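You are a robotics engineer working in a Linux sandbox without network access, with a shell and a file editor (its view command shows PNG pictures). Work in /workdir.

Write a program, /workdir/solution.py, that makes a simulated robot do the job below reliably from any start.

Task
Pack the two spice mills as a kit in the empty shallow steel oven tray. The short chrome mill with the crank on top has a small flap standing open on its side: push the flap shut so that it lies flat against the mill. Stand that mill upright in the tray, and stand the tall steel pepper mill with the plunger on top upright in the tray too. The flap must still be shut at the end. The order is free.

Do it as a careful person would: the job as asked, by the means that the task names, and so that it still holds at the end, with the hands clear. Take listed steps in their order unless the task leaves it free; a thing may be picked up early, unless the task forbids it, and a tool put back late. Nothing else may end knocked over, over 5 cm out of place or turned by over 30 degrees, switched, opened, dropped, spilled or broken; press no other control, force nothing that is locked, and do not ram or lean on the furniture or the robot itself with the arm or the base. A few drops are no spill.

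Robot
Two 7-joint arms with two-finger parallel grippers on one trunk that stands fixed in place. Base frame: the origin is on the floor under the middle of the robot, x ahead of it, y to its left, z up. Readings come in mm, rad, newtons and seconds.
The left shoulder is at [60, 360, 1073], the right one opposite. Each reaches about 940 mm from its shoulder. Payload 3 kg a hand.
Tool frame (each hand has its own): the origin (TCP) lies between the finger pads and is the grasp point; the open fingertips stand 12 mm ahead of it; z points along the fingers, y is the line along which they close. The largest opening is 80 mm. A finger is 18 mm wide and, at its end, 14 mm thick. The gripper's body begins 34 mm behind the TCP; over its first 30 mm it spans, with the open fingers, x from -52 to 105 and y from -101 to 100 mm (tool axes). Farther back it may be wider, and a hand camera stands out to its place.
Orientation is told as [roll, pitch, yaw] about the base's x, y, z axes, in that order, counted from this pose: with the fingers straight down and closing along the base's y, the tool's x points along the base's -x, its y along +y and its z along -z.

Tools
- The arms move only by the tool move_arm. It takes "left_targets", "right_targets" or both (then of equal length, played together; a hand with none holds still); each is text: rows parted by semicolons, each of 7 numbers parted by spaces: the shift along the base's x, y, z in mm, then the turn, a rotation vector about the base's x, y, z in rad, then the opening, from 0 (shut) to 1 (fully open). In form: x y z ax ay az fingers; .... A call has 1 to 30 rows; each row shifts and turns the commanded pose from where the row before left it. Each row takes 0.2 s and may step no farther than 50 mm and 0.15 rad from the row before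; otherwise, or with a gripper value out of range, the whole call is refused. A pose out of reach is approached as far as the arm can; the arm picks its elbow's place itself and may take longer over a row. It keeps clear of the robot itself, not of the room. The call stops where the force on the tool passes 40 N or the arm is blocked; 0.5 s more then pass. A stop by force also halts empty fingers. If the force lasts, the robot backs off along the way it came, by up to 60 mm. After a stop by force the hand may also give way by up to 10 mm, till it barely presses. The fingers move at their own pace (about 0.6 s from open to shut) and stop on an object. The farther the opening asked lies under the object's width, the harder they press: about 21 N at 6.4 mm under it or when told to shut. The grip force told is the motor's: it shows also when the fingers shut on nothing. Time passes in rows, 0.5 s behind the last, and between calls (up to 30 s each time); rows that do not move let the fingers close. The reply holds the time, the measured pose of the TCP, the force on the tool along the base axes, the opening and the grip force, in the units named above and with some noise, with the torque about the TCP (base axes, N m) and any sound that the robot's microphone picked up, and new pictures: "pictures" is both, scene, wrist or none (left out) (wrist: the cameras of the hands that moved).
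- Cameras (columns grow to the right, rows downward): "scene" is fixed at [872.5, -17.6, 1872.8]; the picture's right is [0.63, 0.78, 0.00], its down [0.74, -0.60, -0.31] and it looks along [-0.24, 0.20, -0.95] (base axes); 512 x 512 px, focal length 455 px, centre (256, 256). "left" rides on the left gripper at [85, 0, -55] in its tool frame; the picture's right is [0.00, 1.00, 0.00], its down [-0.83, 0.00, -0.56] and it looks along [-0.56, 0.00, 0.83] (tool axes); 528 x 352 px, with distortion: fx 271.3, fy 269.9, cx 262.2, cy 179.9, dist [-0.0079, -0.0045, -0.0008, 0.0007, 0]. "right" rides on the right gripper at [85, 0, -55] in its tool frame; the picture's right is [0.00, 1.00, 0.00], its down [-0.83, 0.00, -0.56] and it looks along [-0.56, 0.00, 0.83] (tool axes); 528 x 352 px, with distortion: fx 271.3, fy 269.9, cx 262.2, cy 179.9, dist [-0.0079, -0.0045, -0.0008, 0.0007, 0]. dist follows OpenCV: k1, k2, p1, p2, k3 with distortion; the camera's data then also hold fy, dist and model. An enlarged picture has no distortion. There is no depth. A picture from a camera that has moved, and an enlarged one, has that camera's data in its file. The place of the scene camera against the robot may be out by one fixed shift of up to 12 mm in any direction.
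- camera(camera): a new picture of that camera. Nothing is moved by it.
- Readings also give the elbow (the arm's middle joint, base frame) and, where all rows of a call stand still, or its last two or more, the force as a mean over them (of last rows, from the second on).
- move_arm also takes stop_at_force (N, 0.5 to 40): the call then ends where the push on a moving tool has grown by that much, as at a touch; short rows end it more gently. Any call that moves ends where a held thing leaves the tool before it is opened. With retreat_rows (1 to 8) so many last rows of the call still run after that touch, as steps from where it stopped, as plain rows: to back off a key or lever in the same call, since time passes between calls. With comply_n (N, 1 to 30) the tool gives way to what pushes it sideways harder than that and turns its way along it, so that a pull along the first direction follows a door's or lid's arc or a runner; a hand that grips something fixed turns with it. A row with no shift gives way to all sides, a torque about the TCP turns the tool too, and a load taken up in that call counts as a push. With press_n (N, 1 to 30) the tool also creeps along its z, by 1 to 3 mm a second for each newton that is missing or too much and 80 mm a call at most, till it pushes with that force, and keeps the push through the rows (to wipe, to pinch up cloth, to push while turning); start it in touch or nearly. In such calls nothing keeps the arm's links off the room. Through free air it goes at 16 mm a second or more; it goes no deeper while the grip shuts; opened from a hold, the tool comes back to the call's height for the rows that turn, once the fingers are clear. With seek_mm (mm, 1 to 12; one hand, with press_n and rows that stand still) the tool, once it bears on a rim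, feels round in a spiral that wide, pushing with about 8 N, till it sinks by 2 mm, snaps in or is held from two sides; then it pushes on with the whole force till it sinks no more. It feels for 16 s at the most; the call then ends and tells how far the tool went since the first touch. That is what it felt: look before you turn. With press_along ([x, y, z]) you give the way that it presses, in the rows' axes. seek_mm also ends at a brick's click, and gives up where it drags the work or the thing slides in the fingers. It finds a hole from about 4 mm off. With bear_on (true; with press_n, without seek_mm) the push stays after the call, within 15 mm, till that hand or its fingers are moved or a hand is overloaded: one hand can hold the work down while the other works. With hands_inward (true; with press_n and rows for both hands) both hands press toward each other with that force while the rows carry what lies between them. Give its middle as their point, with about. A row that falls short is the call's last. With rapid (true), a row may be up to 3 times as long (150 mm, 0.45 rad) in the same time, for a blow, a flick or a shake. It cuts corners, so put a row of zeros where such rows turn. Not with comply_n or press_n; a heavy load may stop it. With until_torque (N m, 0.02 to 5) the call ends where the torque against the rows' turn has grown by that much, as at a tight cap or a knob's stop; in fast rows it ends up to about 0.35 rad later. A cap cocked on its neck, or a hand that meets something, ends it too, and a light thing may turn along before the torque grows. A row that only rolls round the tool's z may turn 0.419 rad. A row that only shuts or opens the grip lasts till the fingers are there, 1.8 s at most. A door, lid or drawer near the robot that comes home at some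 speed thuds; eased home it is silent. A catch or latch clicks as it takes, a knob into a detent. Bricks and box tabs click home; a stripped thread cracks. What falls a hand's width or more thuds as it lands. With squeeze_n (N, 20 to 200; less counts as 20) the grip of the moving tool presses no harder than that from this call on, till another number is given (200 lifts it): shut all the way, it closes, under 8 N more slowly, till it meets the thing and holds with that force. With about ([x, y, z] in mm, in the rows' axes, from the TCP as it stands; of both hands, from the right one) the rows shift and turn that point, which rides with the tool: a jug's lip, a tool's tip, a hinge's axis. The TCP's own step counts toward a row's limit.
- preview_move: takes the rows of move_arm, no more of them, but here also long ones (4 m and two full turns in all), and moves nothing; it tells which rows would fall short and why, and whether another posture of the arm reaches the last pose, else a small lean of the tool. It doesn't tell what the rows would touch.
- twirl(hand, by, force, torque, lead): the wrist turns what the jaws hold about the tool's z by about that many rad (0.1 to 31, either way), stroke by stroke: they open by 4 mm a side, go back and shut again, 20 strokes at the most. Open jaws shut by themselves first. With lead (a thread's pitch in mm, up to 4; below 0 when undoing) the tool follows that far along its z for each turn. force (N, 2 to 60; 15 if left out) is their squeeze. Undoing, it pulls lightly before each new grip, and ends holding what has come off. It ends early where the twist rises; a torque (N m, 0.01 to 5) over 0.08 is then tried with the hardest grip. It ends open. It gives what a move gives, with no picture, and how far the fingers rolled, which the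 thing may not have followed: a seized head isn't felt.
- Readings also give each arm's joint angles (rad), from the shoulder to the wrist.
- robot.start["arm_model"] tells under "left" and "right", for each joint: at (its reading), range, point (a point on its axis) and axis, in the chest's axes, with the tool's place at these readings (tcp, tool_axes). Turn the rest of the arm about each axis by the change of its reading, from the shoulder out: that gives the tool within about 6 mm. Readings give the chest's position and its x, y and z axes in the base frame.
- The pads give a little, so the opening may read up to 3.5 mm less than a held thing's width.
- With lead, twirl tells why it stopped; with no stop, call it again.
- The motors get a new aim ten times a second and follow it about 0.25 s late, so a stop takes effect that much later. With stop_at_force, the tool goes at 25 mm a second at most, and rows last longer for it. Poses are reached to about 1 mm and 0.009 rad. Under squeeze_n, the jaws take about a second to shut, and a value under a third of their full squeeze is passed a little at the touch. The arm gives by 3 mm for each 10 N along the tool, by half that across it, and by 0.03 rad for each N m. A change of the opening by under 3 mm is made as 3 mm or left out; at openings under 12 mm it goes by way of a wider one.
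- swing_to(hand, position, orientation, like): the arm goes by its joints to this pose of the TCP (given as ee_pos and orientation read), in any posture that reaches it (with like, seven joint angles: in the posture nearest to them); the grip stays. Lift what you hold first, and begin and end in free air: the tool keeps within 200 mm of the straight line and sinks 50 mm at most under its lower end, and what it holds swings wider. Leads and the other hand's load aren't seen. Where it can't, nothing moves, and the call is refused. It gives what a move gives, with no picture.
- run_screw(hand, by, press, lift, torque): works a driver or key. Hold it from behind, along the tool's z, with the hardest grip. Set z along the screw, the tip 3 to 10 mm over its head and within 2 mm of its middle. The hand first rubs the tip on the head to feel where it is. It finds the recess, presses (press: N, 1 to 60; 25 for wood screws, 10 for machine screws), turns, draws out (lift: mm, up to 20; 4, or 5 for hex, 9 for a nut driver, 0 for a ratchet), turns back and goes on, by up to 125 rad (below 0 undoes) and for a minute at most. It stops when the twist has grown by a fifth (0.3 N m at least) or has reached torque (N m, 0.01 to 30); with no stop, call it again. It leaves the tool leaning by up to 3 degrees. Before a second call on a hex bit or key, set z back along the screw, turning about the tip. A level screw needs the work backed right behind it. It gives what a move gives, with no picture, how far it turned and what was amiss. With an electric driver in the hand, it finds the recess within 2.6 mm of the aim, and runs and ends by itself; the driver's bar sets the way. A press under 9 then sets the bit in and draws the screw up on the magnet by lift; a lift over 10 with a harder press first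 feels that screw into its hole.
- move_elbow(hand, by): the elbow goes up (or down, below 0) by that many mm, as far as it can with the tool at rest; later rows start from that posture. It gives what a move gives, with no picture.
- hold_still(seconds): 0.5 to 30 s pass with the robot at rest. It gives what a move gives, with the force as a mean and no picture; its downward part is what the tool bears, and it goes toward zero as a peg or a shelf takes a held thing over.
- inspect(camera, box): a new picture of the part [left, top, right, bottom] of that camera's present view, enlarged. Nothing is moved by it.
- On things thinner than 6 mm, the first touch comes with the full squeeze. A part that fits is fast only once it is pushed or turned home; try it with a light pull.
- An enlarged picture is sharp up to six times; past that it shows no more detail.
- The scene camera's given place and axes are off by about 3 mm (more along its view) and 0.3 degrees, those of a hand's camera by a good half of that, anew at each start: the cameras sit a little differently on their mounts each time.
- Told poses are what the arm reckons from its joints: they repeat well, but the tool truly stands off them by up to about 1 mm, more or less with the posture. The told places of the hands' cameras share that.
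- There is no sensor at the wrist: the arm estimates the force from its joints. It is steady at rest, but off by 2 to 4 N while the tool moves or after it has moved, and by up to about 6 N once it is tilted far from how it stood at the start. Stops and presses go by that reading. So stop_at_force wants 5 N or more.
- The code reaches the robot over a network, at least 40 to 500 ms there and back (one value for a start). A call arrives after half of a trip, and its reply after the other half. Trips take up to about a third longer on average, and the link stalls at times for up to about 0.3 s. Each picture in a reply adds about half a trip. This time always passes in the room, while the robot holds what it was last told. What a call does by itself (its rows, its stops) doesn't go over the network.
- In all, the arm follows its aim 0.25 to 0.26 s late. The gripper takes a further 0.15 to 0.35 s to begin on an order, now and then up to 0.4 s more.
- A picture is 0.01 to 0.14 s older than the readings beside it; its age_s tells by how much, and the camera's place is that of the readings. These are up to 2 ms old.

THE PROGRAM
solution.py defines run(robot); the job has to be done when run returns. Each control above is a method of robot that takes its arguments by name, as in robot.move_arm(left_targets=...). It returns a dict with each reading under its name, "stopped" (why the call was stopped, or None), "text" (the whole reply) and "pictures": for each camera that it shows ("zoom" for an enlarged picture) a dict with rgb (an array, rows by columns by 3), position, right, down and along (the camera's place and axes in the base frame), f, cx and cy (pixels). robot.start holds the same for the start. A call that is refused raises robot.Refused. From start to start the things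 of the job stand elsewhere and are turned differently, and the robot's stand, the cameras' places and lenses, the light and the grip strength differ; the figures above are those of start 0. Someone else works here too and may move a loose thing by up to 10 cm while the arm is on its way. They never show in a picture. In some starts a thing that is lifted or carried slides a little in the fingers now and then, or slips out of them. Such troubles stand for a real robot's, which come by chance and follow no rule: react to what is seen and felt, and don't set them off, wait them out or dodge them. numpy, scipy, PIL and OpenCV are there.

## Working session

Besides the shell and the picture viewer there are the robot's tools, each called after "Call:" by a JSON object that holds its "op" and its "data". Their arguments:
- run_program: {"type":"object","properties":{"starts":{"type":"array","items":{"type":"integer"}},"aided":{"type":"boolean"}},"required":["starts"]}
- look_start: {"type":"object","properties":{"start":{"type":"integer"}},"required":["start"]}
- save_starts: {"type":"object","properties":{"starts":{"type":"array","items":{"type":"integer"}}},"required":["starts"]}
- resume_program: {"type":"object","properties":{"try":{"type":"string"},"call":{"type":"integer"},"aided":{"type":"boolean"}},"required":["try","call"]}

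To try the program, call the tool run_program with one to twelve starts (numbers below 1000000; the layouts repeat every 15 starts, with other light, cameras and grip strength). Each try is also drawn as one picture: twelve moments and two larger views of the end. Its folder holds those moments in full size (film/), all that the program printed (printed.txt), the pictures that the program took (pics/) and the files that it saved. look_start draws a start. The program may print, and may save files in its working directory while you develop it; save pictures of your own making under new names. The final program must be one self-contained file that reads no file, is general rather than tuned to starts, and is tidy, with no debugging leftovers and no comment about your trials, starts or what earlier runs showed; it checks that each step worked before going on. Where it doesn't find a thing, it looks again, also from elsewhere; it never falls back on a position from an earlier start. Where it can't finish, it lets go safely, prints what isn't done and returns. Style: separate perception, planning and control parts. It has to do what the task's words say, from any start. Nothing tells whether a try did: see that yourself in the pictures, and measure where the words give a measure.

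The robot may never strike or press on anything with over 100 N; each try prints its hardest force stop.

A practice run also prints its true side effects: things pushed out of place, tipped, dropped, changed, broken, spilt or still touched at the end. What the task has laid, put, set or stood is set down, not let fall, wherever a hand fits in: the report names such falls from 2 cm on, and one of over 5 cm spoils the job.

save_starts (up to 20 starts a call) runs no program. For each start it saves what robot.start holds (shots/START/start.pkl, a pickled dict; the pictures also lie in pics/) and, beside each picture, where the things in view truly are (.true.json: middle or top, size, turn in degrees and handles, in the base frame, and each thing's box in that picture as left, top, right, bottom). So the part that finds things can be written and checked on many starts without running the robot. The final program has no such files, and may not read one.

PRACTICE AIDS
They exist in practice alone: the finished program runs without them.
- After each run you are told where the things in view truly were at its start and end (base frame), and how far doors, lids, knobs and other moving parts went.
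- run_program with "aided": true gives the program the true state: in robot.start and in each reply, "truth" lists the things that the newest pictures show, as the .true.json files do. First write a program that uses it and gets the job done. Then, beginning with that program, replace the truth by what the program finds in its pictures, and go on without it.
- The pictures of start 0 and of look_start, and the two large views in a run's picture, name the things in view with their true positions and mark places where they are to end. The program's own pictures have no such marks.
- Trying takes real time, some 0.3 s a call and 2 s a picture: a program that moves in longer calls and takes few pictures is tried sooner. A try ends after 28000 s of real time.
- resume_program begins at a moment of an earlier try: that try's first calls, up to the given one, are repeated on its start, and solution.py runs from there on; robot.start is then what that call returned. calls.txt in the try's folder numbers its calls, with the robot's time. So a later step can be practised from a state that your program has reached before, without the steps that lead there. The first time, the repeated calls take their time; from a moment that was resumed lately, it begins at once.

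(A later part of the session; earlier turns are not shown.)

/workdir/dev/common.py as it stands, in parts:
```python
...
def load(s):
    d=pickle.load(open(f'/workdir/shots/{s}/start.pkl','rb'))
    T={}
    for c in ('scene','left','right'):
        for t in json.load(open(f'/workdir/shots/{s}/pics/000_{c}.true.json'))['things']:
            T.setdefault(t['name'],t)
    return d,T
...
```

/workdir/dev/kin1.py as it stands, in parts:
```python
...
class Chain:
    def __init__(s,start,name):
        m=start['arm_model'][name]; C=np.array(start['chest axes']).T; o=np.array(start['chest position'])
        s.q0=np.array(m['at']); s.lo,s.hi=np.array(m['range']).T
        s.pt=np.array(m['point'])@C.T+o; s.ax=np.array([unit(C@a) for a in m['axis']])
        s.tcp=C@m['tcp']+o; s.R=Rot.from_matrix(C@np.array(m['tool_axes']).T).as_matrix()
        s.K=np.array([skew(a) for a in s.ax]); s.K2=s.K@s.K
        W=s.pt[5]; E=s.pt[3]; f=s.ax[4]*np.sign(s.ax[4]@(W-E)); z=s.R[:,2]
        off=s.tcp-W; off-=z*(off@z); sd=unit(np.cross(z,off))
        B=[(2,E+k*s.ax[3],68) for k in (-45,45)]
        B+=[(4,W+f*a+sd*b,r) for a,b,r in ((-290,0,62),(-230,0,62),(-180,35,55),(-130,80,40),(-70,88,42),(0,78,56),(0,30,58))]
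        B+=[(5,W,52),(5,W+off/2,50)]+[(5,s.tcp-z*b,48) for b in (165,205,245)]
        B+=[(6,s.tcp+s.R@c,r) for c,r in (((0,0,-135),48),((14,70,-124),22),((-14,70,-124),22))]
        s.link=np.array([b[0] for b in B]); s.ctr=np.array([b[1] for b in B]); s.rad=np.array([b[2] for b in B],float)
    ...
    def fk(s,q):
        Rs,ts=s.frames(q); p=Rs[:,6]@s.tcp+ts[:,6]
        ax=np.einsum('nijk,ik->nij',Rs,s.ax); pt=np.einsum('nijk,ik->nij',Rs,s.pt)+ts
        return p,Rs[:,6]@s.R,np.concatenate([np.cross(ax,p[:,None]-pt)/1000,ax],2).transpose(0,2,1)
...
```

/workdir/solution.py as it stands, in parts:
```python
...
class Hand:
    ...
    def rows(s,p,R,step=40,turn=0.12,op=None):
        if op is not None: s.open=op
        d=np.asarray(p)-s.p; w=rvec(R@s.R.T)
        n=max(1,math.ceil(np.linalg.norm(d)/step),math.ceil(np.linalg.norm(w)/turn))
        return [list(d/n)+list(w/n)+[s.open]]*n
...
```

```bash
mkdir -p /workdir/dev/parts; cd /workdir/dev/parts; cat > 10_base.py <<'E'
import math
from dataclasses import dataclass, replace

import cv2
import numpy as np
from scipy.spatial.transform import Rotation

COUNTER_Z = 900.0
UP = np.array([0.0, 0.0, 1.0])
TOOL_DOWN = np.diag([-1.0, 1.0, -1.0])


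def unit(v):
    v = np.asarray(v, float)
    return v / np.linalg.norm(v, axis=-1, keepdims=True).clip(1e-9)


def level(angle):
    """Level unit vector(s) with the given bearing."""
    return np.stack([np.cos(angle), np.sin(angle), np.zeros_like(angle, float)], -1)


def bearing(v):
    return np.arctan2(v[..., 1], v[..., 0])


def wrap(angle):
    return (angle + math.pi) % (2 * math.pi) - math.pi


def turn(vector):
    return Rotation.from_rotvec(vector).as_matrix()


def turn_between(start, end):
    """Rotation vector(s), in base axes, that take the axes `start` to `end`."""
    return Rotation.from_matrix(end @ np.swapaxes(start, -1, -2)).as_rotvec()
E
cat > 50_plan.py <<'E'


class Chain:
    """Kinematics and bulk of one arm. All methods work on batches of postures."""

    HAND = [((0, y, z), r) for y in (-84, -42, 0, 42, 84) for z, r in ((-53, 21), (-85, 26))] + [
        ((-36, 0, -54), 19), ((-36, 0, -72), 19), ((94, 0, -63), 22), ((55, 0, -82), 12),
        ((0, 48, 2), 13), ((0, -48, 2), 13), ((0, 55, -22), 15), ((0, -55, -22), 15)]

    def __init__(self, start, name):
        model = start['arm_model'][name]
        chest, origin = np.array(start['chest axes']).T, np.array(start['chest position'])
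        self.zero = np.array(model['at'])
        self.low, self.high = np.array(model['range']).T
        self.points = np.array(model['point']) @ chest.T + origin
        self.axes = unit(np.array(model['axis']) @ chest.T)
        self.tcp = chest @ model['tcp'] + origin
        self.tool = Rotation.from_matrix(chest @ np.array(model['tool_axes']).T).as_matrix()
        self.skew = np.cross(np.eye(3), self.axes[:, None])
        self.shoulder = self.points[1]

        elbow, wrist, ahead = self.points[3], self.points[5], self.tool[:, 2]
        forearm = self.axes[4] * np.sign(self.axes[4] @ (wrist - elbow))
        offset = (self.tcp - wrist) - ahead * (ahead @ (self.tcp - wrist))
        housing = unit(np.cross(ahead, offset))
        balls = [(2, elbow + k * self.axes[3], 68) for k in (-45, 45)]
        balls += [(4, wrist + a * forearm + b * housing, r) for a, b, r in (
            (-290, 0, 62), (-230, 0, 62), (-180, 35, 55), (-130, 80, 40), (-70, 88, 42),
            (0, 78, 56), (0, 30, 58))]
        balls += [(5, wrist, 52), (5, wrist + offset / 2, 50)]
        balls += [(5, self.tcp - back * ahead, 48) for back in (135, 170, 205, 245)]
        balls += [(6, self.tcp + self.tool @ (x, 70, -124), 22) for x in (-14, 14)]
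        self.is_hand = np.arange(len(balls) + len(self.HAND)) >= len(balls)
        balls += [(6, self.tcp + self.tool @ centre, r) for centre, r in self.HAND]
        self.link, self.centres, self.radii = (np.array(column) for column in zip(*balls))

    def _links(self, q):
        d = (q - self.zero)[..., None, None]
        joints = np.eye(3) + np.sin(d) * self.skew + (1 - np.cos(d)) * (self.skew @ self.skew)
        turns, shifts = [np.eye(3)], [0.0]
        for i, point in enumerate(self.points):
            shifts.append(shifts[-1] + (turns[-1] @ (point - joints[:, i] @ point)[..., None])[..., 0])
            turns.append(turns[-1] @ joints[:, i])
        return np.stack(turns[1:], 1), np.stack(shifts[1:], 1)

    def pose(self, q):
        """TCP, tool axes and Jacobian (metres, radians)."""
        turns, shifts = self._links(q)
        tcp = turns[:, 6] @ self.tcp + shifts[:, 6]
        axes = np.einsum('nijk,ik->nij', turns, self.axes)
        points = np.einsum('nijk,ik->nij', turns, self.points) + shifts
        columns = np.concatenate([np.cross(axes, tcp[:, None] - points) / 1000, axes], 2)
        return tcp, turns[:, 6] @ self.tool, columns.swapaxes(1, 2)

    def balls(self, q):
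        turns, shifts = self._links(q)
        return np.einsum('nijk,ik->nij', turns[:, self.link], self.centres) + shifts[:, self.link]

    def solve(self, q, tcp, axes, rounds):
        """Least joint motion to the pose, as the robot does it. Gives postures and their ease (0: missed)."""
        for done in range(rounds + 1):
            at, tool, jac = self.pose(q)
            error = np.concatenate([(tcp - at) / 1000, turn_between(tool, axes)], 1)
            gram = jac @ jac.swapaxes(1, 2)
            if done < rounds:
                step = (jac.swapaxes(1, 2) @ np.linalg.solve(gram + 1e-4 * np.eye(6), error[..., None]))[..., 0]
                q = np.clip(q + step / np.abs(2 * step).max(1, keepdims=True).clip(1), self.low, self.high)
        reached = (np.linalg.norm(error[:, :3], axis=1) < 0.002) & (np.linalg.norm(error[:, 3:], axis=1) < 0.01)
        limits = np.minimum(q - self.low, self.high - q).min(1) / 0.3
        agility = np.sqrt(np.linalg.det(gram).clip(0)) / 0.035
        return q, np.where(reached, np.minimum(limits, agility), 0.0)


def side_axes(heading, tilt):
    """Tool axes for fingers that point along `heading`, dipped by `tilt`, with the camera on top."""
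    z = level(heading) * math.cos(tilt) - UP * math.sin(tilt)
    y = level(heading - math.pi / 2)
    return np.stack([np.cross(y, z), y, z], -1)


def gap_to_posts(centres, radii, posts):
    """Least gap between balls (..., n, 3) and upright posts given as rows of x, y, top, radius."""
    if not len(posts):
        return np.full(centres.shape[:-2], np.inf)
    posts = np.asarray(posts)
    d = centres[..., None, :] - posts[:, :3]
    aside, above = np.hypot(d[..., 0], d[..., 1]) - posts[:, 3], d[..., 2]
    return (np.hypot(aside.clip(0), above.clip(0)) - radii[:, None]).min((-1, -2))


@dataclass
class Pick:
    arm: str
    posture: np.ndarray
    heading: float
    side: int
    score: float


@dataclass
class Place:
    spot: np.ndarray
    heading: float
    score: float


class Planner:
    """Chooses arm, posture and headings so that a whole pick and place stays easy and clear."""

    CLUTTER = 45.0
    HOVER = 290.0
    BACK = 110.0
    LIFT = 36.0
    GOOD = 0.3

    def __init__(self, start, facing):
        self.chains = {name: Chain(start, name) for name in ('left', 'right')}
        self.facing = facing
        self.random = np.random.default_rng(0)
        self.trunk = [(*chain.shoulder[:2], chain.shoulder[2] + 90, 100) for chain in self.chains.values()]

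    def trace(self, arm, q, path, posts, own=()):
        """Follows straight legs through (tcp, axes) poses. Gives the last postures and the worst margin met (1: ample)."""
        chain = self.chains[arm]
        margin = np.ones(len(q))
        links = ~chain.is_hand
        for goal, axes in path:
            tcp, tool, _ = chain.pose(q)
            twist = turn_between(tool, axes)
            steps = int(max(np.linalg.norm(goal - tcp, axis=1).max() / 40, np.linalg.norm(twist, axis=1).max() / 0.2)) + 1
            for k in np.arange(1, steps + 1) / steps:
                q, ease = chain.solve(q, tcp + k * (goal - tcp), turn(k * twist) @ tool, 2)
                balls = chain.balls(q)
                height = (balls[:, links, 2] - chain.radii[links]).min(1) - COUNTER_Z
                margin = np.min([margin, ease, (height - self.CLUTTER) / 20,
                                 gap_to_posts(balls, chain.radii, posts) / 35,
                                 gap_to_posts(balls[:, links], chain.radii[links], own) / 35,
                                 gap_to_posts(balls[:, 4:], chain.radii[4:], self.trunk) / 35], axis=0)
        return q, margin

    def grip_point(self, kind, foot, heading):
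        return foot + UP * kind.grip_height - kind.setback * side_axes(heading, kind.tilt)[..., 2]

    def approach(self, kind, foot, heading):
        """Hover, look and front positions of the TCP before a grip."""
        grip, ahead = self.grip_point(kind, foot, heading), level(heading)
        back = grip - self.BACK * ahead
        return back + UP * (self.HOVER - kind.grip_height), back + UP * 70, grip - 55 * ahead

    def _aside(self, heading):
        """Penalty for reaching in from behind the things, where the clutter stands."""
        off = np.abs(wrap(heading - self.facing))
        return 0.05 * off + 1.5 * (off - math.radians(95)).clip(0)

    def headings(self, mill):
        """Rows of heading, side of the flap (0: not to be pushed) and penalty."""
        if mill.flap_open:
            return np.array([(mill.yaw + side * (math.pi / 2 + skew), side, 0.9 * skew)
                             for side in (-1, 1) for skew in np.radians([0, 12, 24])])
        headings = self.facing + np.radians(np.arange(-105, 106, 15))
        return np.array([(h, 0, 0.0) for h in headings])

    def picks(self, arm, now, mill, others):
        chain, kind = self.chains[arm], mill.kind
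        options = self.headings(mill)
        options = options[self._aside(options[:, 0]) < 0.9]
        heading, side, cost = np.repeat(options, 1200 // len(options), axis=0).T
        grip, axes = self.grip_point(kind, mill.foot, heading), side_axes(heading, kind.tilt)
        q, ease = chain.solve(self.random.uniform(chain.low, chain.high, (len(heading), 7)), grip, axes, 25)
        keep = np.unique(np.c_[np.round(q / 0.25), heading][ease > self.GOOD], axis=0, return_index=True)[1]
        keep = np.flatnonzero(ease > self.GOOD)[keep]
        if not len(keep):
            return None
        q, heading, side, cost, grip, axes = (a[keep] for a in (q, heading, side, cost, grip, axes))
        path = [(p, axes) for p in (grip, *self.approach(kind, mill.foot, heading)[::-1])]
        hover, margin = self.trace(arm, q, path, others, mill.posts())
        cost = cost + self._aside(heading) + 0.02 * np.abs(hover - now).sum(1)
        best = [i for i in np.argsort(cost - margin)[:40] if margin[i] > self.GOOD]
        return [a[best] for a in (q, hover, heading, side, margin, cost)] if best else None

    def carries(self, arm, q, heading, mill, spots, others):
        """For each gripping posture: the best spot and heading to set the mill down, their margin and penalty."""
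        kind = mill.kind
        ends = self.facing + np.radians(np.arange(-105, 106, 15))
        i, j, k = (a.ravel() for a in np.meshgrid(range(len(q)), range(len(spots)), range(len(ends)), indexing='ij'))
        end, spot, swing = ends[k], spots[j, :3], wrap(ends[k] - heading[i])
        axes, grip = side_axes(end, kind.tilt), self.grip_point(kind, spot, end)
        lifted = self.grip_point(kind, mill.foot, heading[i]) + UP * self.LIFT
        hover, _, front = self.approach(kind, spot, end)
        path = [(lifted, side_axes(heading[i], kind.tilt)), (grip + UP * self.LIFT, axes),
                (grip, axes), (front, axes), (hover, axes)]
        margin = self.trace(arm, q[i], path, others)[1]
        own = mill.posts()
        for t in np.linspace(0, 1, 15):
            arms = own[:, :3] - mill.foot
            moved = (mill.foot + t * (spot - mill.foot))[:, None] + np.einsum('nij,kj->nki', turn(t * swing[:, None] * UP), arms)
            moved[..., 2] = COUNTER_Z
            margin = np.minimum(margin, gap_to_posts(moved, own[:, 3], others) / 25)
        cost = spots[j, 3] + self._aside(end) + 0.08 * np.abs(swing) + 9 * (np.abs(swing) > 2.6)
        best = (margin - cost - 9 * (margin < self.GOOD)).reshape(len(q), -1).argmax(1) + np.arange(len(q)) * len(spots) * len(ends)
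        return spot[best], end[best], margin[best], cost[best]

    def pick(self, postures, mill, spots, others):
        found = []
        for arm, now in postures.items():
            if np.linalg.norm(mill.foot - self.chains[arm].shoulder) > 980:
                continue
            picks = self.picks(arm, now, mill, others)
            if picks is None:
                continue
            q, hover, heading, side, margin, cost = picks
            if len(spots):
                _, _, onward, extra = self.carries(arm, q, heading, mill, spots, others)
                cost = cost + np.where(onward > self.GOOD, extra, 2)
                margin = np.where(onward > self.GOOD, np.minimum(margin, onward), margin)
            i = np.argmax(margin - cost)
            found.append(Pick(arm, hover[i], wrap(heading[i]), int(side[i]), margin[i] - cost[i]))
            self.debug = (q[i], margin[i], cost[i])
        return max(found, key=lambda p: p.score, default=None)

    def place(self, arm, posture, heading, mill, spots, others):
        spot, end, margin, cost = (a[0] for a in self.carries(arm, posture[None], np.array([heading]), mill, spots, others))
        return Place(spot, end, margin - cost) if margin > self.GOOD / 2 else None
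E
cat > 20_things.py <<'E'


@dataclass(frozen=True)
class Kind:
    name: str
    height: float
    radius: float
    grip_height: float
    tilt: float
    setback: float


CRANK_MILL = Kind('crank mill', 131, 26, 67, math.radians(20), 4)
TALL_MILL = Kind('tall mill', 205, 28, 145, math.radians(14), 4)
CRANK_TO_FLAP = math.radians(38)


@dataclass
class Mill:
    kind: Kind
    foot: np.ndarray
    yaw: float = 0.0
    crank: float = 0.0
    flap: float = 0.0

    @property
    def flap_open(self):
        return self.kind is CRANK_MILL and self.flap > math.radians(4)

    def posts(self):
        posts = [(*self.foot + UP * self.kind.height, self.kind.radius)]
        if self.kind is CRANK_MILL:
            posts += [(*self.foot + reach * level(self.crank) + UP * top, 9) for reach, top in ((42, 123), (66, 142))]
        return np.array(posts)


@dataclass
class Tray:
    centre: np.ndarray
    yaw: float

    def local(self, point):
        return (point - self.centre) @ turn(UP * self.yaw)

    def holds(self, mill, margin=0.0):
        return bool(np.all(np.abs(self.local(mill.foot)[:2]) < np.array([118, 78]) - mill.kind.radius - margin))

    def spots(self, away_from=None):
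        local = np.array([(x, y, 1.0) for x in (-65, 65) for y in (-22, 0, 22)])
        spots = self.centre + local @ turn(UP * self.yaw).T
        cost = np.abs(local[:, 1]) / 400
        if away_from is not None:
            distance = np.linalg.norm(spots - away_from, axis=1)
            cost = cost + (distance.max() - distance) / 300
        return np.c_[spots, cost]
E
cd ..; cat > plantest.py <<'E'
import sys,time,glob
exec(''.join(open(f'parts/{n}.py').read() for n in ('10_base','20_things','50_plan')))
from common import load
np.set_printoptions(precision=2,suppress=True,linewidth=200)
for s in range(15):
    d,T=load(s); sc=d['pictures']['scene']; ctr=sc['position']+sc['along']*(900-sc['position'][2])/sc['along'][2]
    m=T['chrome crank mill']; az=math.radians(m['yaw']-90)
    A=Mill(CRANK_MILL,np.array([*m['centre'][:2],900.]),az,az-CRANK_TO_FLAP,0.7)
    B=Mill(TALL_MILL,np.array([*T['steel pepper mill']['centre'][:2],900.]))
    tr=Tray(np.array([*T['oven tray']['centre'][:2],900.]),math.radians(T['oven tray']['yaw']))
    P=Planner(d,bearing(tr.centre)); post={n:np.array(d[n+'_joint angles']) for n in ('left','right')}
    print(s,'facing',round(math.degrees(bearing(ctr))),round(math.degrees(P.facing)),'flap',round(math.degrees(wrap(az))))
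    for M,O in ((A,B),(B,A)):
        t=time.time(); sp=tr.spots(B.foot if M is A else None); p=P.pick(post,M,sp,O.posts())
        if p is None: print('  NONE'); break
        ch=P.chains[p.arm]; ax=side_axes(p.heading,M.kind.tilt); 
        q,_=P.trace(p.arm,p.posture[None],[(x,ax) for x in (*P.approach(M.kind,M.foot,p.heading),P.grip_point(M.kind,M.foot,p.heading))],[])
        pl=P.place(p.arm,q[0],p.heading,M,sp,O.posts())
        print('  ',M.kind.name,p.arm,round(math.degrees(p.heading)),p.side,round(p.score,2),q[0],pl and (pl.spot,round(math.degrees(pl.heading)),round(pl.score,2)),round(time.time()-t,1))
        if pl and M is A: dy=pl.heading-p.heading; A.foot=pl.spot; A.yaw+=dy; A.crank+=dy
E
python3 plantest.py
```

```text
0 facing 16 12 flap -43
   crank mill left 47 1 0.84 [-0.09  0.24  0.24  2.26 -1.87  0.98 -0.68] (array([728.4 , 219.91, 901.  ]), 42, np.float64(0.95)) 6.6
   tall mill right 57 0 0.85 [ 0.15  0.49 -0.12  1.74  1.8   0.97  0.94] (array([721.6 ,  90.09, 901.  ]), 57, np.float64(0.96)) 18.0
1 facing 8 0 flap -81
   crank mill right 9 1 0.82 [ 0.38  0.64  0.68  1.83 -2.08  1.04 -0.93] (array([567.61,  33.06, 901.  ]), 0, np.float64(0.93)) 12.2
   tall mill right 75 0 0.8 [-0.06  0.35 -0.07  1.94  1.49  1.32  0.88] (array([689.33, -17.62, 901.  ]), 75, np.float64(0.93)) 19.6
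2 facing 18 -2 flap 124
   crank mill right 34 -1 0.76 [ 0.92  0.81  0.06  1.35 -2.1   0.42 -0.91] (array([554.04, -20.73, 901.  ]), 13, np.float64(0.91)) 7.1
   tall mill right 88 0 0.72 [ 0.14  0.45 -0.14  1.79  1.45  1.42  0.92] (array([683.19, -47.26, 901.  ]), 88, np.float64(0.87)) 20.8
3 facing 6 2 flap -45
   crank mill left 45 1 0.81 [-0.01  0.4   0.28  2.04 -1.81  1.04 -0.77] (array([589.29,  84.01, 901.  ]), 47, np.float64(0.92)) 6.4
   tall mill left 2 0 0.82 [ 0.9   0.98 -0.02  0.95 -1.53  0.88 -1.3 ] (array([545.05, -40.19, 901.  ]), 2, np.float64(0.94)) 19.9
4 facing 15 7 flap 147
   crank mill left 57 -1 0.83 [-0.1   0.15  0.41  2.4  -1.62  1.18 -0.65] (array([653.77, 141.08, 901.  ]), 52, np.float64(0.95)) 11.5
   tall mill right 52 0 0.84 [ 0.24  0.35 -0.08  1.93  2.    0.81  0.81] (array([698.23,  18.92, 901.  ]), 52, np.float64(0.96)) 13.0
5 facing 9 3 flap 37
   crank mill left -53 -1 0.81 [-0.1   0.31 -0.2   2.16  1.66  1.12  0.73] (array([761.4 ,  99.81, 901.  ]), -42, np.float64(0.92)) 6.5
   tall mill right -12 0 0.85 [-0.11  0.41  0.31  1.84 -2.37  0.59 -0.71] (array([736.6 , -27.81, 901.  ]), 3, np.float64(0.98)) 7.1
6 facing 16 11 flap 37
   crank mill left -53 -1 0.79 [-0.1   0.57 -0.21  1.78  1.63  1.15  0.88] (array([715.71, 209.01, 901.  ]), -49, np.float64(0.94)) 6.8
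   tall mill left 11 0 0.86 [ 0.71  1.08  0.05  0.79 -1.54  0.91 -1.37] (array([738.29,  80.99, 901.  ]), 11, np.float64(0.99)) 22.9
7 facing 8 -1 flap -124
   crank mill left -34 1 0.77 [ 0.01  0.2  -0.18  2.31  2.07  0.85  0.61] (array([575.27,  51.96, 901.  ]), -61, np.float64(0.87)) 10.2
   tall mill left 14 0 0.85 [ 0.9   0.92 -0.    1.06 -1.5   1.08 -1.24] (array([570.73, -77.96, 901.  ]), 14, np.float64(0.99)) 33.7
8 facing 10 3 flap 44
   crank mill left -46 -1 0.78 [0.06 0.44 0.03 1.94 2.   0.73 0.72] (array([730.42,  74.06, 901.  ]), -42, np.float64(0.9)) 6.7
   tall mill right -12 0 0.87 [ 0.32  0.27 -0.15  2.01 -2.39  0.56 -0.53] (array([611.52,  17.08, 901.  ]), -12, np.float64(0.99)) 21.8
9 facing 12 0 flap -53
   crank mill left 37 1 0.84 [ 0.06  0.07  0.41  2.5  -1.78  1.05 -0.61] (array([644.83,  62.2 , 901.  ]), 30, np.float64(0.95)) 12.6
   tall mill right 75 0 0.77 [ 0.05  0.47 -0.09  1.76  1.55  1.27  0.95] (array([665.17, -66.2 , 901.  ]), 90, np.float64(0.9)) 22.3
10 facing 6 2 flap 52
   crank mill left -38 -1 0.68 [-0.19 -0.02 -0.06  2.6   1.96  0.93  0.55] (array([629.6 ,  81.81, 901.  ]), -43, np.float64(0.95)) 6.6
   tall mill left 2 0 0.85 [ 0.88  0.8  -0.06  1.24 -1.63  0.82 -1.15] (array([654.4 , -45.81, 901.  ]), 17, np.float64(0.97)) 16.3
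11 facing 53 46 flap -110
   crank mill left -20 1 0.47 [-1.41  0.18 -0.16  2.33  1.11  1.5   0.58] (array([407.73, 497.52, 901.  ]), -44, np.float64(0.63)) 6.8
   tall mill left 76 0 0.88 [-1.7  -0.97  1.82  1.92 -0.49  0.98 -1.25] (array([451.51, 373.15, 901.  ]), 76, np.float64(0.97)) 21.2
12 facing 13 0 flap 114
   crank mill right 24 -1 0.8 [ 0.97  0.83  0.04  1.33 -1.87  0.58 -1.02] (array([555.99,   9.29, 901.  ]), 15, np.float64(0.92)) 7.7
   tall mill right 90 0 0.78 [-0.07  0.47  0.    1.76  1.33  1.48  0.92] (array([684.01, -13.29, 901.  ]), 90, np.float64(0.92)) 23.9
13 facing 2 -3 flap -1
   crank mill left -91 -1 0.7 [-0.49  0.77  0.34  1.47  0.95  1.44  0.96] (array([709.35,  25.27, 901.  ]), -93, np.float64(0.88)) 13.5
   tall mill right -18 0 0.87 [ 0.27  0.27 -0.06  2.02 -2.22  0.65 -0.65] (array([660.65, -95.27, 901.  ]), -18, np.float64(0.99)) 26.5
14 facing 14 -3 flap 144
   crank mill left 54 -1 0.79 [-0.02  0.38  0.39  2.08 -1.64  1.24 -0.76] (array([672.53,  33.84, 901.  ]), 42, np.float64(0.91)) 9.6
   tall mill right -3 0 0.89 [ 0.34  0.29 -0.11  1.97 -2.56  0.49 -0.42] (array([663.47, -95.84, 901.  ]), -3, np.float64(0.99)) 20.2
```

```bash
cd /workdir/dev/parts; python3 - <<'E'
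import re
s=open('10_base.py').read()
s=s[:s.index('def turn(vector)')]+'''def turn(vector):
    return Rotation.from_rotvec(vector).as_matrix()


def turn_between(start, end):
    """Rotation vector(s), in base axes, that take the axes `start` to `end`."""
    m = end @ np.swapaxes(start, -1, -2)
    sine = np.stack([m[..., 2, 1] - m[..., 1, 2], m[..., 0, 2] - m[..., 2, 0], m[..., 1, 0] - m[..., 0, 1]], -1)
    angle = np.arctan2(np.linalg.norm(sine, axis=-1), np.trace(m, axis1=-1, axis2=-2) - 1)
    return unit(sine) * angle[..., None]
'''
open('10_base.py','w').write(s)
s=open('50_plan.py').read()
s=s.replace("""        axes = np.einsum('nijk,ik->nij', turns, self.axes)
        points = np.einsum('nijk,ik->nij', turns, self.points) + shifts
""","""        axes = (turns @ self.axes[..., None])[..., 0]
        points = (turns @ self.points[..., None])[..., 0] + shifts
""")
s=s.replace("return np.einsum('nijk,ik->nij', turns[:, self.link], self.centres) + shifts[:, self.link]",
"return np.concatenate([self.centres[self.link == i] @ turns[:, i].swapaxes(1, 2) + shifts[:, i, None]\n                               for i in np.unique(self.link)], 1)")
s=s.replace("[:40] if","[:14] if")
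s=s.replace("""            i = np.argmax(margin - cost)
""","""            cost = cost + np.linalg.norm(mill.foot - self.chains[arm].shoulder) / 1200
            i = np.argmax(margin - cost)
""").replace("            self.debug = (q[i], margin[i], cost[i])\n","")
s=s.replace('''def gap_to_posts''','''def camera_pose(eye, target):
    """TCP and tool axes that put the hand camera at `eye`, looking at `target`, fingers on the far side."""
    along = unit(target - eye)
    right = unit(np.cross(UP, along))
    axes = np.column_stack([right, np.cross(along, right), along]) @ HAND_CAMERA_AXES
    return eye - axes @ HAND_CAMERA_AT, axes


def gap_to_posts''')
s=s.replace('''class Chain:''','''HAND_CAMERA_AT = np.array([85.0, 0.0, -55.0])
HAND_CAMERA_AXES = unit([[0, 1, 0], [-0.827, 0, -0.563], [-0.563, 0, 0.827]])


class Chain:''')
s+='''
    def viewpoint(self, arm, eye, target):
        """An elbow-up posture with the hand camera at `eye`, looking at `target`, or None."""
        chain = self.chains[arm]
        tcp, axes = camera_pose(eye, target)
        swivel, roll = (a.ravel() for a in np.meshgrid([-0.3, 0, 0.3], [-2.5, -0.8, 0.9]))
        seeds = np.tile([0, -0.4, 0, 2.1, 0, 1.4, 0], (len(roll), 1))
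        seeds[:, 0] = bearing(tcp - chain.shoulder) * np.sign(chain.axes[0, 2]) + swivel
        seeds[:, 6] = roll
        q, ease = chain.solve(seeds.clip(chain.low, chain.high), tcp, axes, 30)
        score = ease.clip(0, 1) - 0.2 * np.abs(q[:, 2]) - 0.1 * np.abs(q[:, 4])
        return q[score.argmax()] if ease[score.argmax()] > self.GOOD else None

    def rest(self, arm, centre):
        """A posture drawn back and outward, from which the hand camera overlooks the work."""
        shoulder = self.chains[arm].shoulder
        for outward in np.radians([50, 35, 20, 0]):
            eye = shoulder + 330 * level(self.facing + np.sign(shoulder[1]) * outward)
            posture = self.viewpoint(arm, np.array([*eye[:2], COUNTER_Z + 470]), centre)
            if posture is not None:
                return posture
        return self.chains[arm].zero

    def transit(self, arm, now, goal):
        """Postures that lead from `now` to `goal` with the arm above everything that stands on the counter."""
        chain = self.chains[arm]
        legs = int(np.abs(goal - now).max() / 0.9) + 1
        q = now + np.arange(1, legs + 1)[:, None] / legs * (goal - now)
        for _ in range(3):
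            tcp, axes, _ = chain.pose(q)
            lack = (COUNTER_Z + self.HOVER - (chain.balls(q)[..., 2] - chain.radii)[:, 4:].min(1)).clip(0)
            q = chain.solve(q, tcp + lack[:, None] * UP, axes, 4)[0]
        return [*q[:-1], goal]
'''
open('50_plan.py','w').write(s)
E
cat > 60_arm.py <<'E'


class Arm:
    """Moves one arm and keeps its latest readings."""

    JAWS = 80.0

    def __init__(self, robot, name, planner):
        self.robot, self.name, self.planner = robot, name, planner
        self.chain = planner.chains[name]
        self.opening = 1.0
        self._read(robot.start)

    def _read(self, reply):
        self.tcp = np.array(reply[f'{self.name}_ee_pos'], float)
        self.axes = Rotation.from_euler('xyz', reply[f'{self.name}_orientation']).as_matrix() @ TOOL_DOWN
        self.posture = np.array(reply[f'{self.name}_joint angles'], float)
        self.gap = reply[f'{self.name}_finger_gap']
        self.force = np.array(reply[f'{self.name}_wrist_force'], float)
        self.stopped = reply['stopped']
        if self.stopped: print('STOP', self.name, self.stopped)  #DBG

    def _play(self, rows, **options):
        for first in range(0, len(rows), 30):
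            text = '; '.join(' '.join(f'{value:.4f}' for value in row) for row in rows[first:first + 30])
            self._read(self.robot.move_arm(**{f'{self.name}_targets': text}, **options))
            if self.stopped:
                return False
        return True

    def move(self, tcp, axes=None, step=35.0, opening=None, **options):
        """Goes straight to the pose, `step` mm a row. False where it was stopped or fell short."""
        shift = tcp - self.tcp
        twist = turn_between(self.axes, self.axes if axes is None else axes)
        count = int(max(np.linalg.norm(shift) / step, np.linalg.norm(twist) / min(0.14, step / 200 + 0.02))) + 1
        openings = np.linspace(self.opening, self.opening if opening is None else opening, count + 1)[1:]
        self.opening = openings[-1]
        done = self._play([[*shift / count, *twist / count, value] for value in openings], **options)
        print(f'  {self.name} to', tcp.round(1), 'err', (self.tcp - tcp).round(1), 'gap', self.gap, 'F', self.force, 'q', self.posture.round(2))  #DBG
        return done and np.linalg.norm(self.tcp - tcp) < 6

    def jaws(self, *openings):
        self.opening = openings[-1]
        self._play([[0.0] * 6 + [value] for value in (*openings, openings[-1], openings[-1])])
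        print(f'  {self.name} jaws', self.gap, 'F', self.force)  #DBG

    def swing(self, goal):
        """Goes by the joints to a posture in free air."""
        for q in self.planner.transit(self.name, self.posture, goal):
            tcp, axes, _ = (a[0] for a in self.chain.pose(q[None]))
            orientation = Rotation.from_matrix(axes @ TOOL_DOWN).as_euler('xyz')
            try:
                self._read(self.robot.swing_to(hand=self.name, position=tcp.tolist(),
                                               orientation=orientation.tolist(), like=q.tolist()))
            except self.robot.Refused as refusal:
                print('REFUSED', refusal)  #DBG
                continue
            if self.stopped:
                return False
        print(f'  {self.name} swung', self.posture.round(2), goal.round(2))  #DBG
        return np.abs(self.posture - goal).max() < 0.35
E
cd ..; cat > aided_job.py <<'E'


import pickle
LOG=[]
def shot(robot,cams,tag):
    T={}
    for c in cams:
        r=robot.camera(camera=c); tr=r['truth'] if isinstance(r['truth'],list) else r['truth']['things']
        for t in tr: T[t['name']]=t
        LOG.append(dict(tag=tag,cam=c,pic=r['pictures'][c],truth=tr,t=r['time_s'] if 'time_s' in r else None))
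    STATE.update(T)
    def f(n,*k): return [T[n].get(x) for x in k] if n in T else None
    print(tag,'| crank',f('chrome crank mill','centre','yaw','tilt'),f('mill hatch','now'),f('mill crank','now'),'tall',f('steel pepper mill','centre','tilt'),f('pepper mill barrel','centre'),'tray',f('oven tray','centre','yaw'))
    return T
STATE={}
def things():
    T=STATE; m=T['chrome crank mill']; az=math.radians(m['yaw']-90)
    A=Mill(CRANK_MILL,np.array([*m['centre'][:2],m['foot_top_z'][0]]),az,az-CRANK_TO_FLAP,math.radians(T['mill hatch']['now']) if 'mill hatch' in T else 0.7)
    b=T.get('steel pepper mill') or T['pepper mill barrel']
    B=Mill(TALL_MILL,np.array([*b['centre'][:2],900.]))
    return A,B,Tray(np.array([*T['oven tray']['centre'][:2],900.]),math.radians(T['oven tray']['yaw']))
def run(robot):
    try: run2(robot)
    finally: pickle.dump(LOG,open('log.pkl','wb'))
def run2(robot):
    np.set_printoptions(precision=2,suppress=True,linewidth=200)
    sc=robot.start['pictures']['scene']; ctr=sc['position']+sc['along']*(900-sc['position'][2])/sc['along'][2]
    P=Planner(robot.start,bearing(ctr)); arms={n:Arm(robot,n,P) for n in ('left','right')}
    for t in robot.start['truth'] if isinstance(robot.start['truth'],list) else robot.start['truth']['things']: STATE[t['name']]=t
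    def park(a):
        if a.tcp[2]<1190: a.move(np.array([*a.tcp[:2],1200.]))
        a.swing(P.rest(a.name,ctr))
    for a in arms.values(): park(a)
    shot(robot,('scene','left','right'),'rest')
    P.facing=bearing(things()[2].centre)
    for idx in (0,1):
      for attempt in range(4):
        th=things(); M,O,tr=th[idx],th[1-idx],th[2]; K=M.kind
        if tr.holds(M) and not M.flap_open: break
        if STATE[('chrome crank mill','steel pepper mill')[idx]]['tilt']>10: print('FALLEN'); return
        away=O.foot if idx==0 else None
        p=P.pick({n:a.posture for n,a in arms.items()},M,tr.spots(away),O.posts()); print(p)
        a=arms[p.arm]; cams=(a.name,'scene')
        for b in arms.values():
            if b is not a and np.abs(b.posture-P.rest(b.name,ctr)).max()>.3: park(b)
        a.swing(p.posture); ax=side_axes(p.heading,K.tilt); moved=False
        fd=level(M.yaw) if p.side else np.zeros(3); side=p.side*ax[:,1]
        skew=abs(wrap(p.heading-M.yaw))-math.pi/2 if p.side else 0
        for w,tag,off in zip(P.approach(K,M.foot,p.heading),('hover','look','front'),(0,12,12)):
            a.move(w+off*side,ax); shot(robot,cams,f'{tag}{idx}')
            if np.linalg.norm(things()[idx].foot-M.foot)>4: moved=True; break
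        if moved:
            print('MOVED'); a.move(np.array([*a.tcp[:2],1195.])); continue
        g=P.grip_point(K,M.foot,p.heading); hd=level(p.heading)
        if p.side:
            a.move(g+12*side-hd*42*math.sin(skew),ax,step=12); shot(robot,cams[:1],'entry')
            a.move(g-7*side-hd*25*math.sin(skew),ax,step=3)
            a.move(g+1.7*side,ax,step=4)
        else: a.move(g,ax,step=12)
        shot(robot,cams[:1],f'around{idx}')
        a.jaws(0.0); shot(robot,cams[:1],f'grip{idx}')
        ok=a.move(a.tcp+UP*P.LIFT,ax,step=10); shot(robot,cams,f'lift{idx}')
        if ok:
            tr=things()[2]
            pl=P.place(a.name,a.posture,p.heading,M,tr.spots(away),O.posts()); print(pl)
            ax=side_axes(pl.heading,K.tilt); hd=level(pl.heading); g=P.grip_point(K,pl.spot,pl.heading)
            ok=a.move(g+UP*P.LIFT,ax,step=20); shot(robot,cams,f'over{idx}')
        if ok:
            a.move(g+UP*25,ax,step=10); a.move(g-UP*5,ax,step=2,stop_at_force=7); shot(robot,cams[:1],f'down{idx}')
        else: shot(robot,('left','right'),'lost')
        a.jaws(.75,.85,1.0)
        a.move(a.tcp-55*hd,step=12); shot(robot,cams,f'back{idx}')
        a.move(a.tcp-55*hd+70*UP,step=25); shot(robot,cams[:1],f'after{idx}')
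        a.move(np.array([*a.tcp[:2],1195.]))
    for a in arms.values(): park(a)
    shot(robot,('scene','left','right'),'end')
E
cat parts/{10_base,20_things,50_plan,60_arm}.py aided_job.py > ../solution.py; python3 plantest.py | head -12
```

```text
0 facing 16 12 flap -43
   crank mill left 47 1 0.32 [-0.09  0.24  0.24  2.26 -1.87  0.98 -0.68] (array([728.4 , 219.91, 901.  ]), 42, np.float64(0.95)) 1.8
   tall mill right 57 0 0.2 [ 0.15  0.49 -0.12  1.74  1.8   0.97  0.94] (array([721.6 ,  90.09, 901.  ]), 57, np.float64(0.96)) 5.2
1 facing 8 0 flap -81
   crank mill right 9 1 0.19 [ 0.38  0.64  0.68  1.83 -2.08  1.04 -0.93] (array([567.61,  33.06, 901.  ]), 0, np.float64(0.93)) 3.1
   tall mill right 75 0 0.25 [-0.06  0.35 -0.07  1.94  1.49  1.32  0.88] (array([689.33, -17.62, 901.  ]), 75, np.float64(0.93)) 4.8
2 facing 18 -2 flap 124
   crank mill right 34 -1 0.05 [ 0.92  0.81  0.06  1.35 -2.1   0.42 -0.91] (array([554.04, -20.73, 901.  ]), 13, np.float64(0.91)) 2.5
   tall mill right 88 0 0.15 [ 0.14  0.45 -0.14  1.79  1.45  1.42  0.92] (array([683.19, -47.26, 901.  ]), 88, np.float64(0.87)) 5.3
3 facing 6 2 flap -45
   crank mill left 45 1 0.24 [-0.01  0.4   0.28  2.04 -1.81  1.04 -0.77] (array([589.29,  84.01, 901.  ]), 47, np.float64(0.92)) 2.0
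   tall mill right 62 0 0.26 [-0.23  0.26  0.17  2.08  1.65  1.07  0.83] (array([566.71, -44.01, 901.  ]), 62, np.float64(0.95)) 4.0
```

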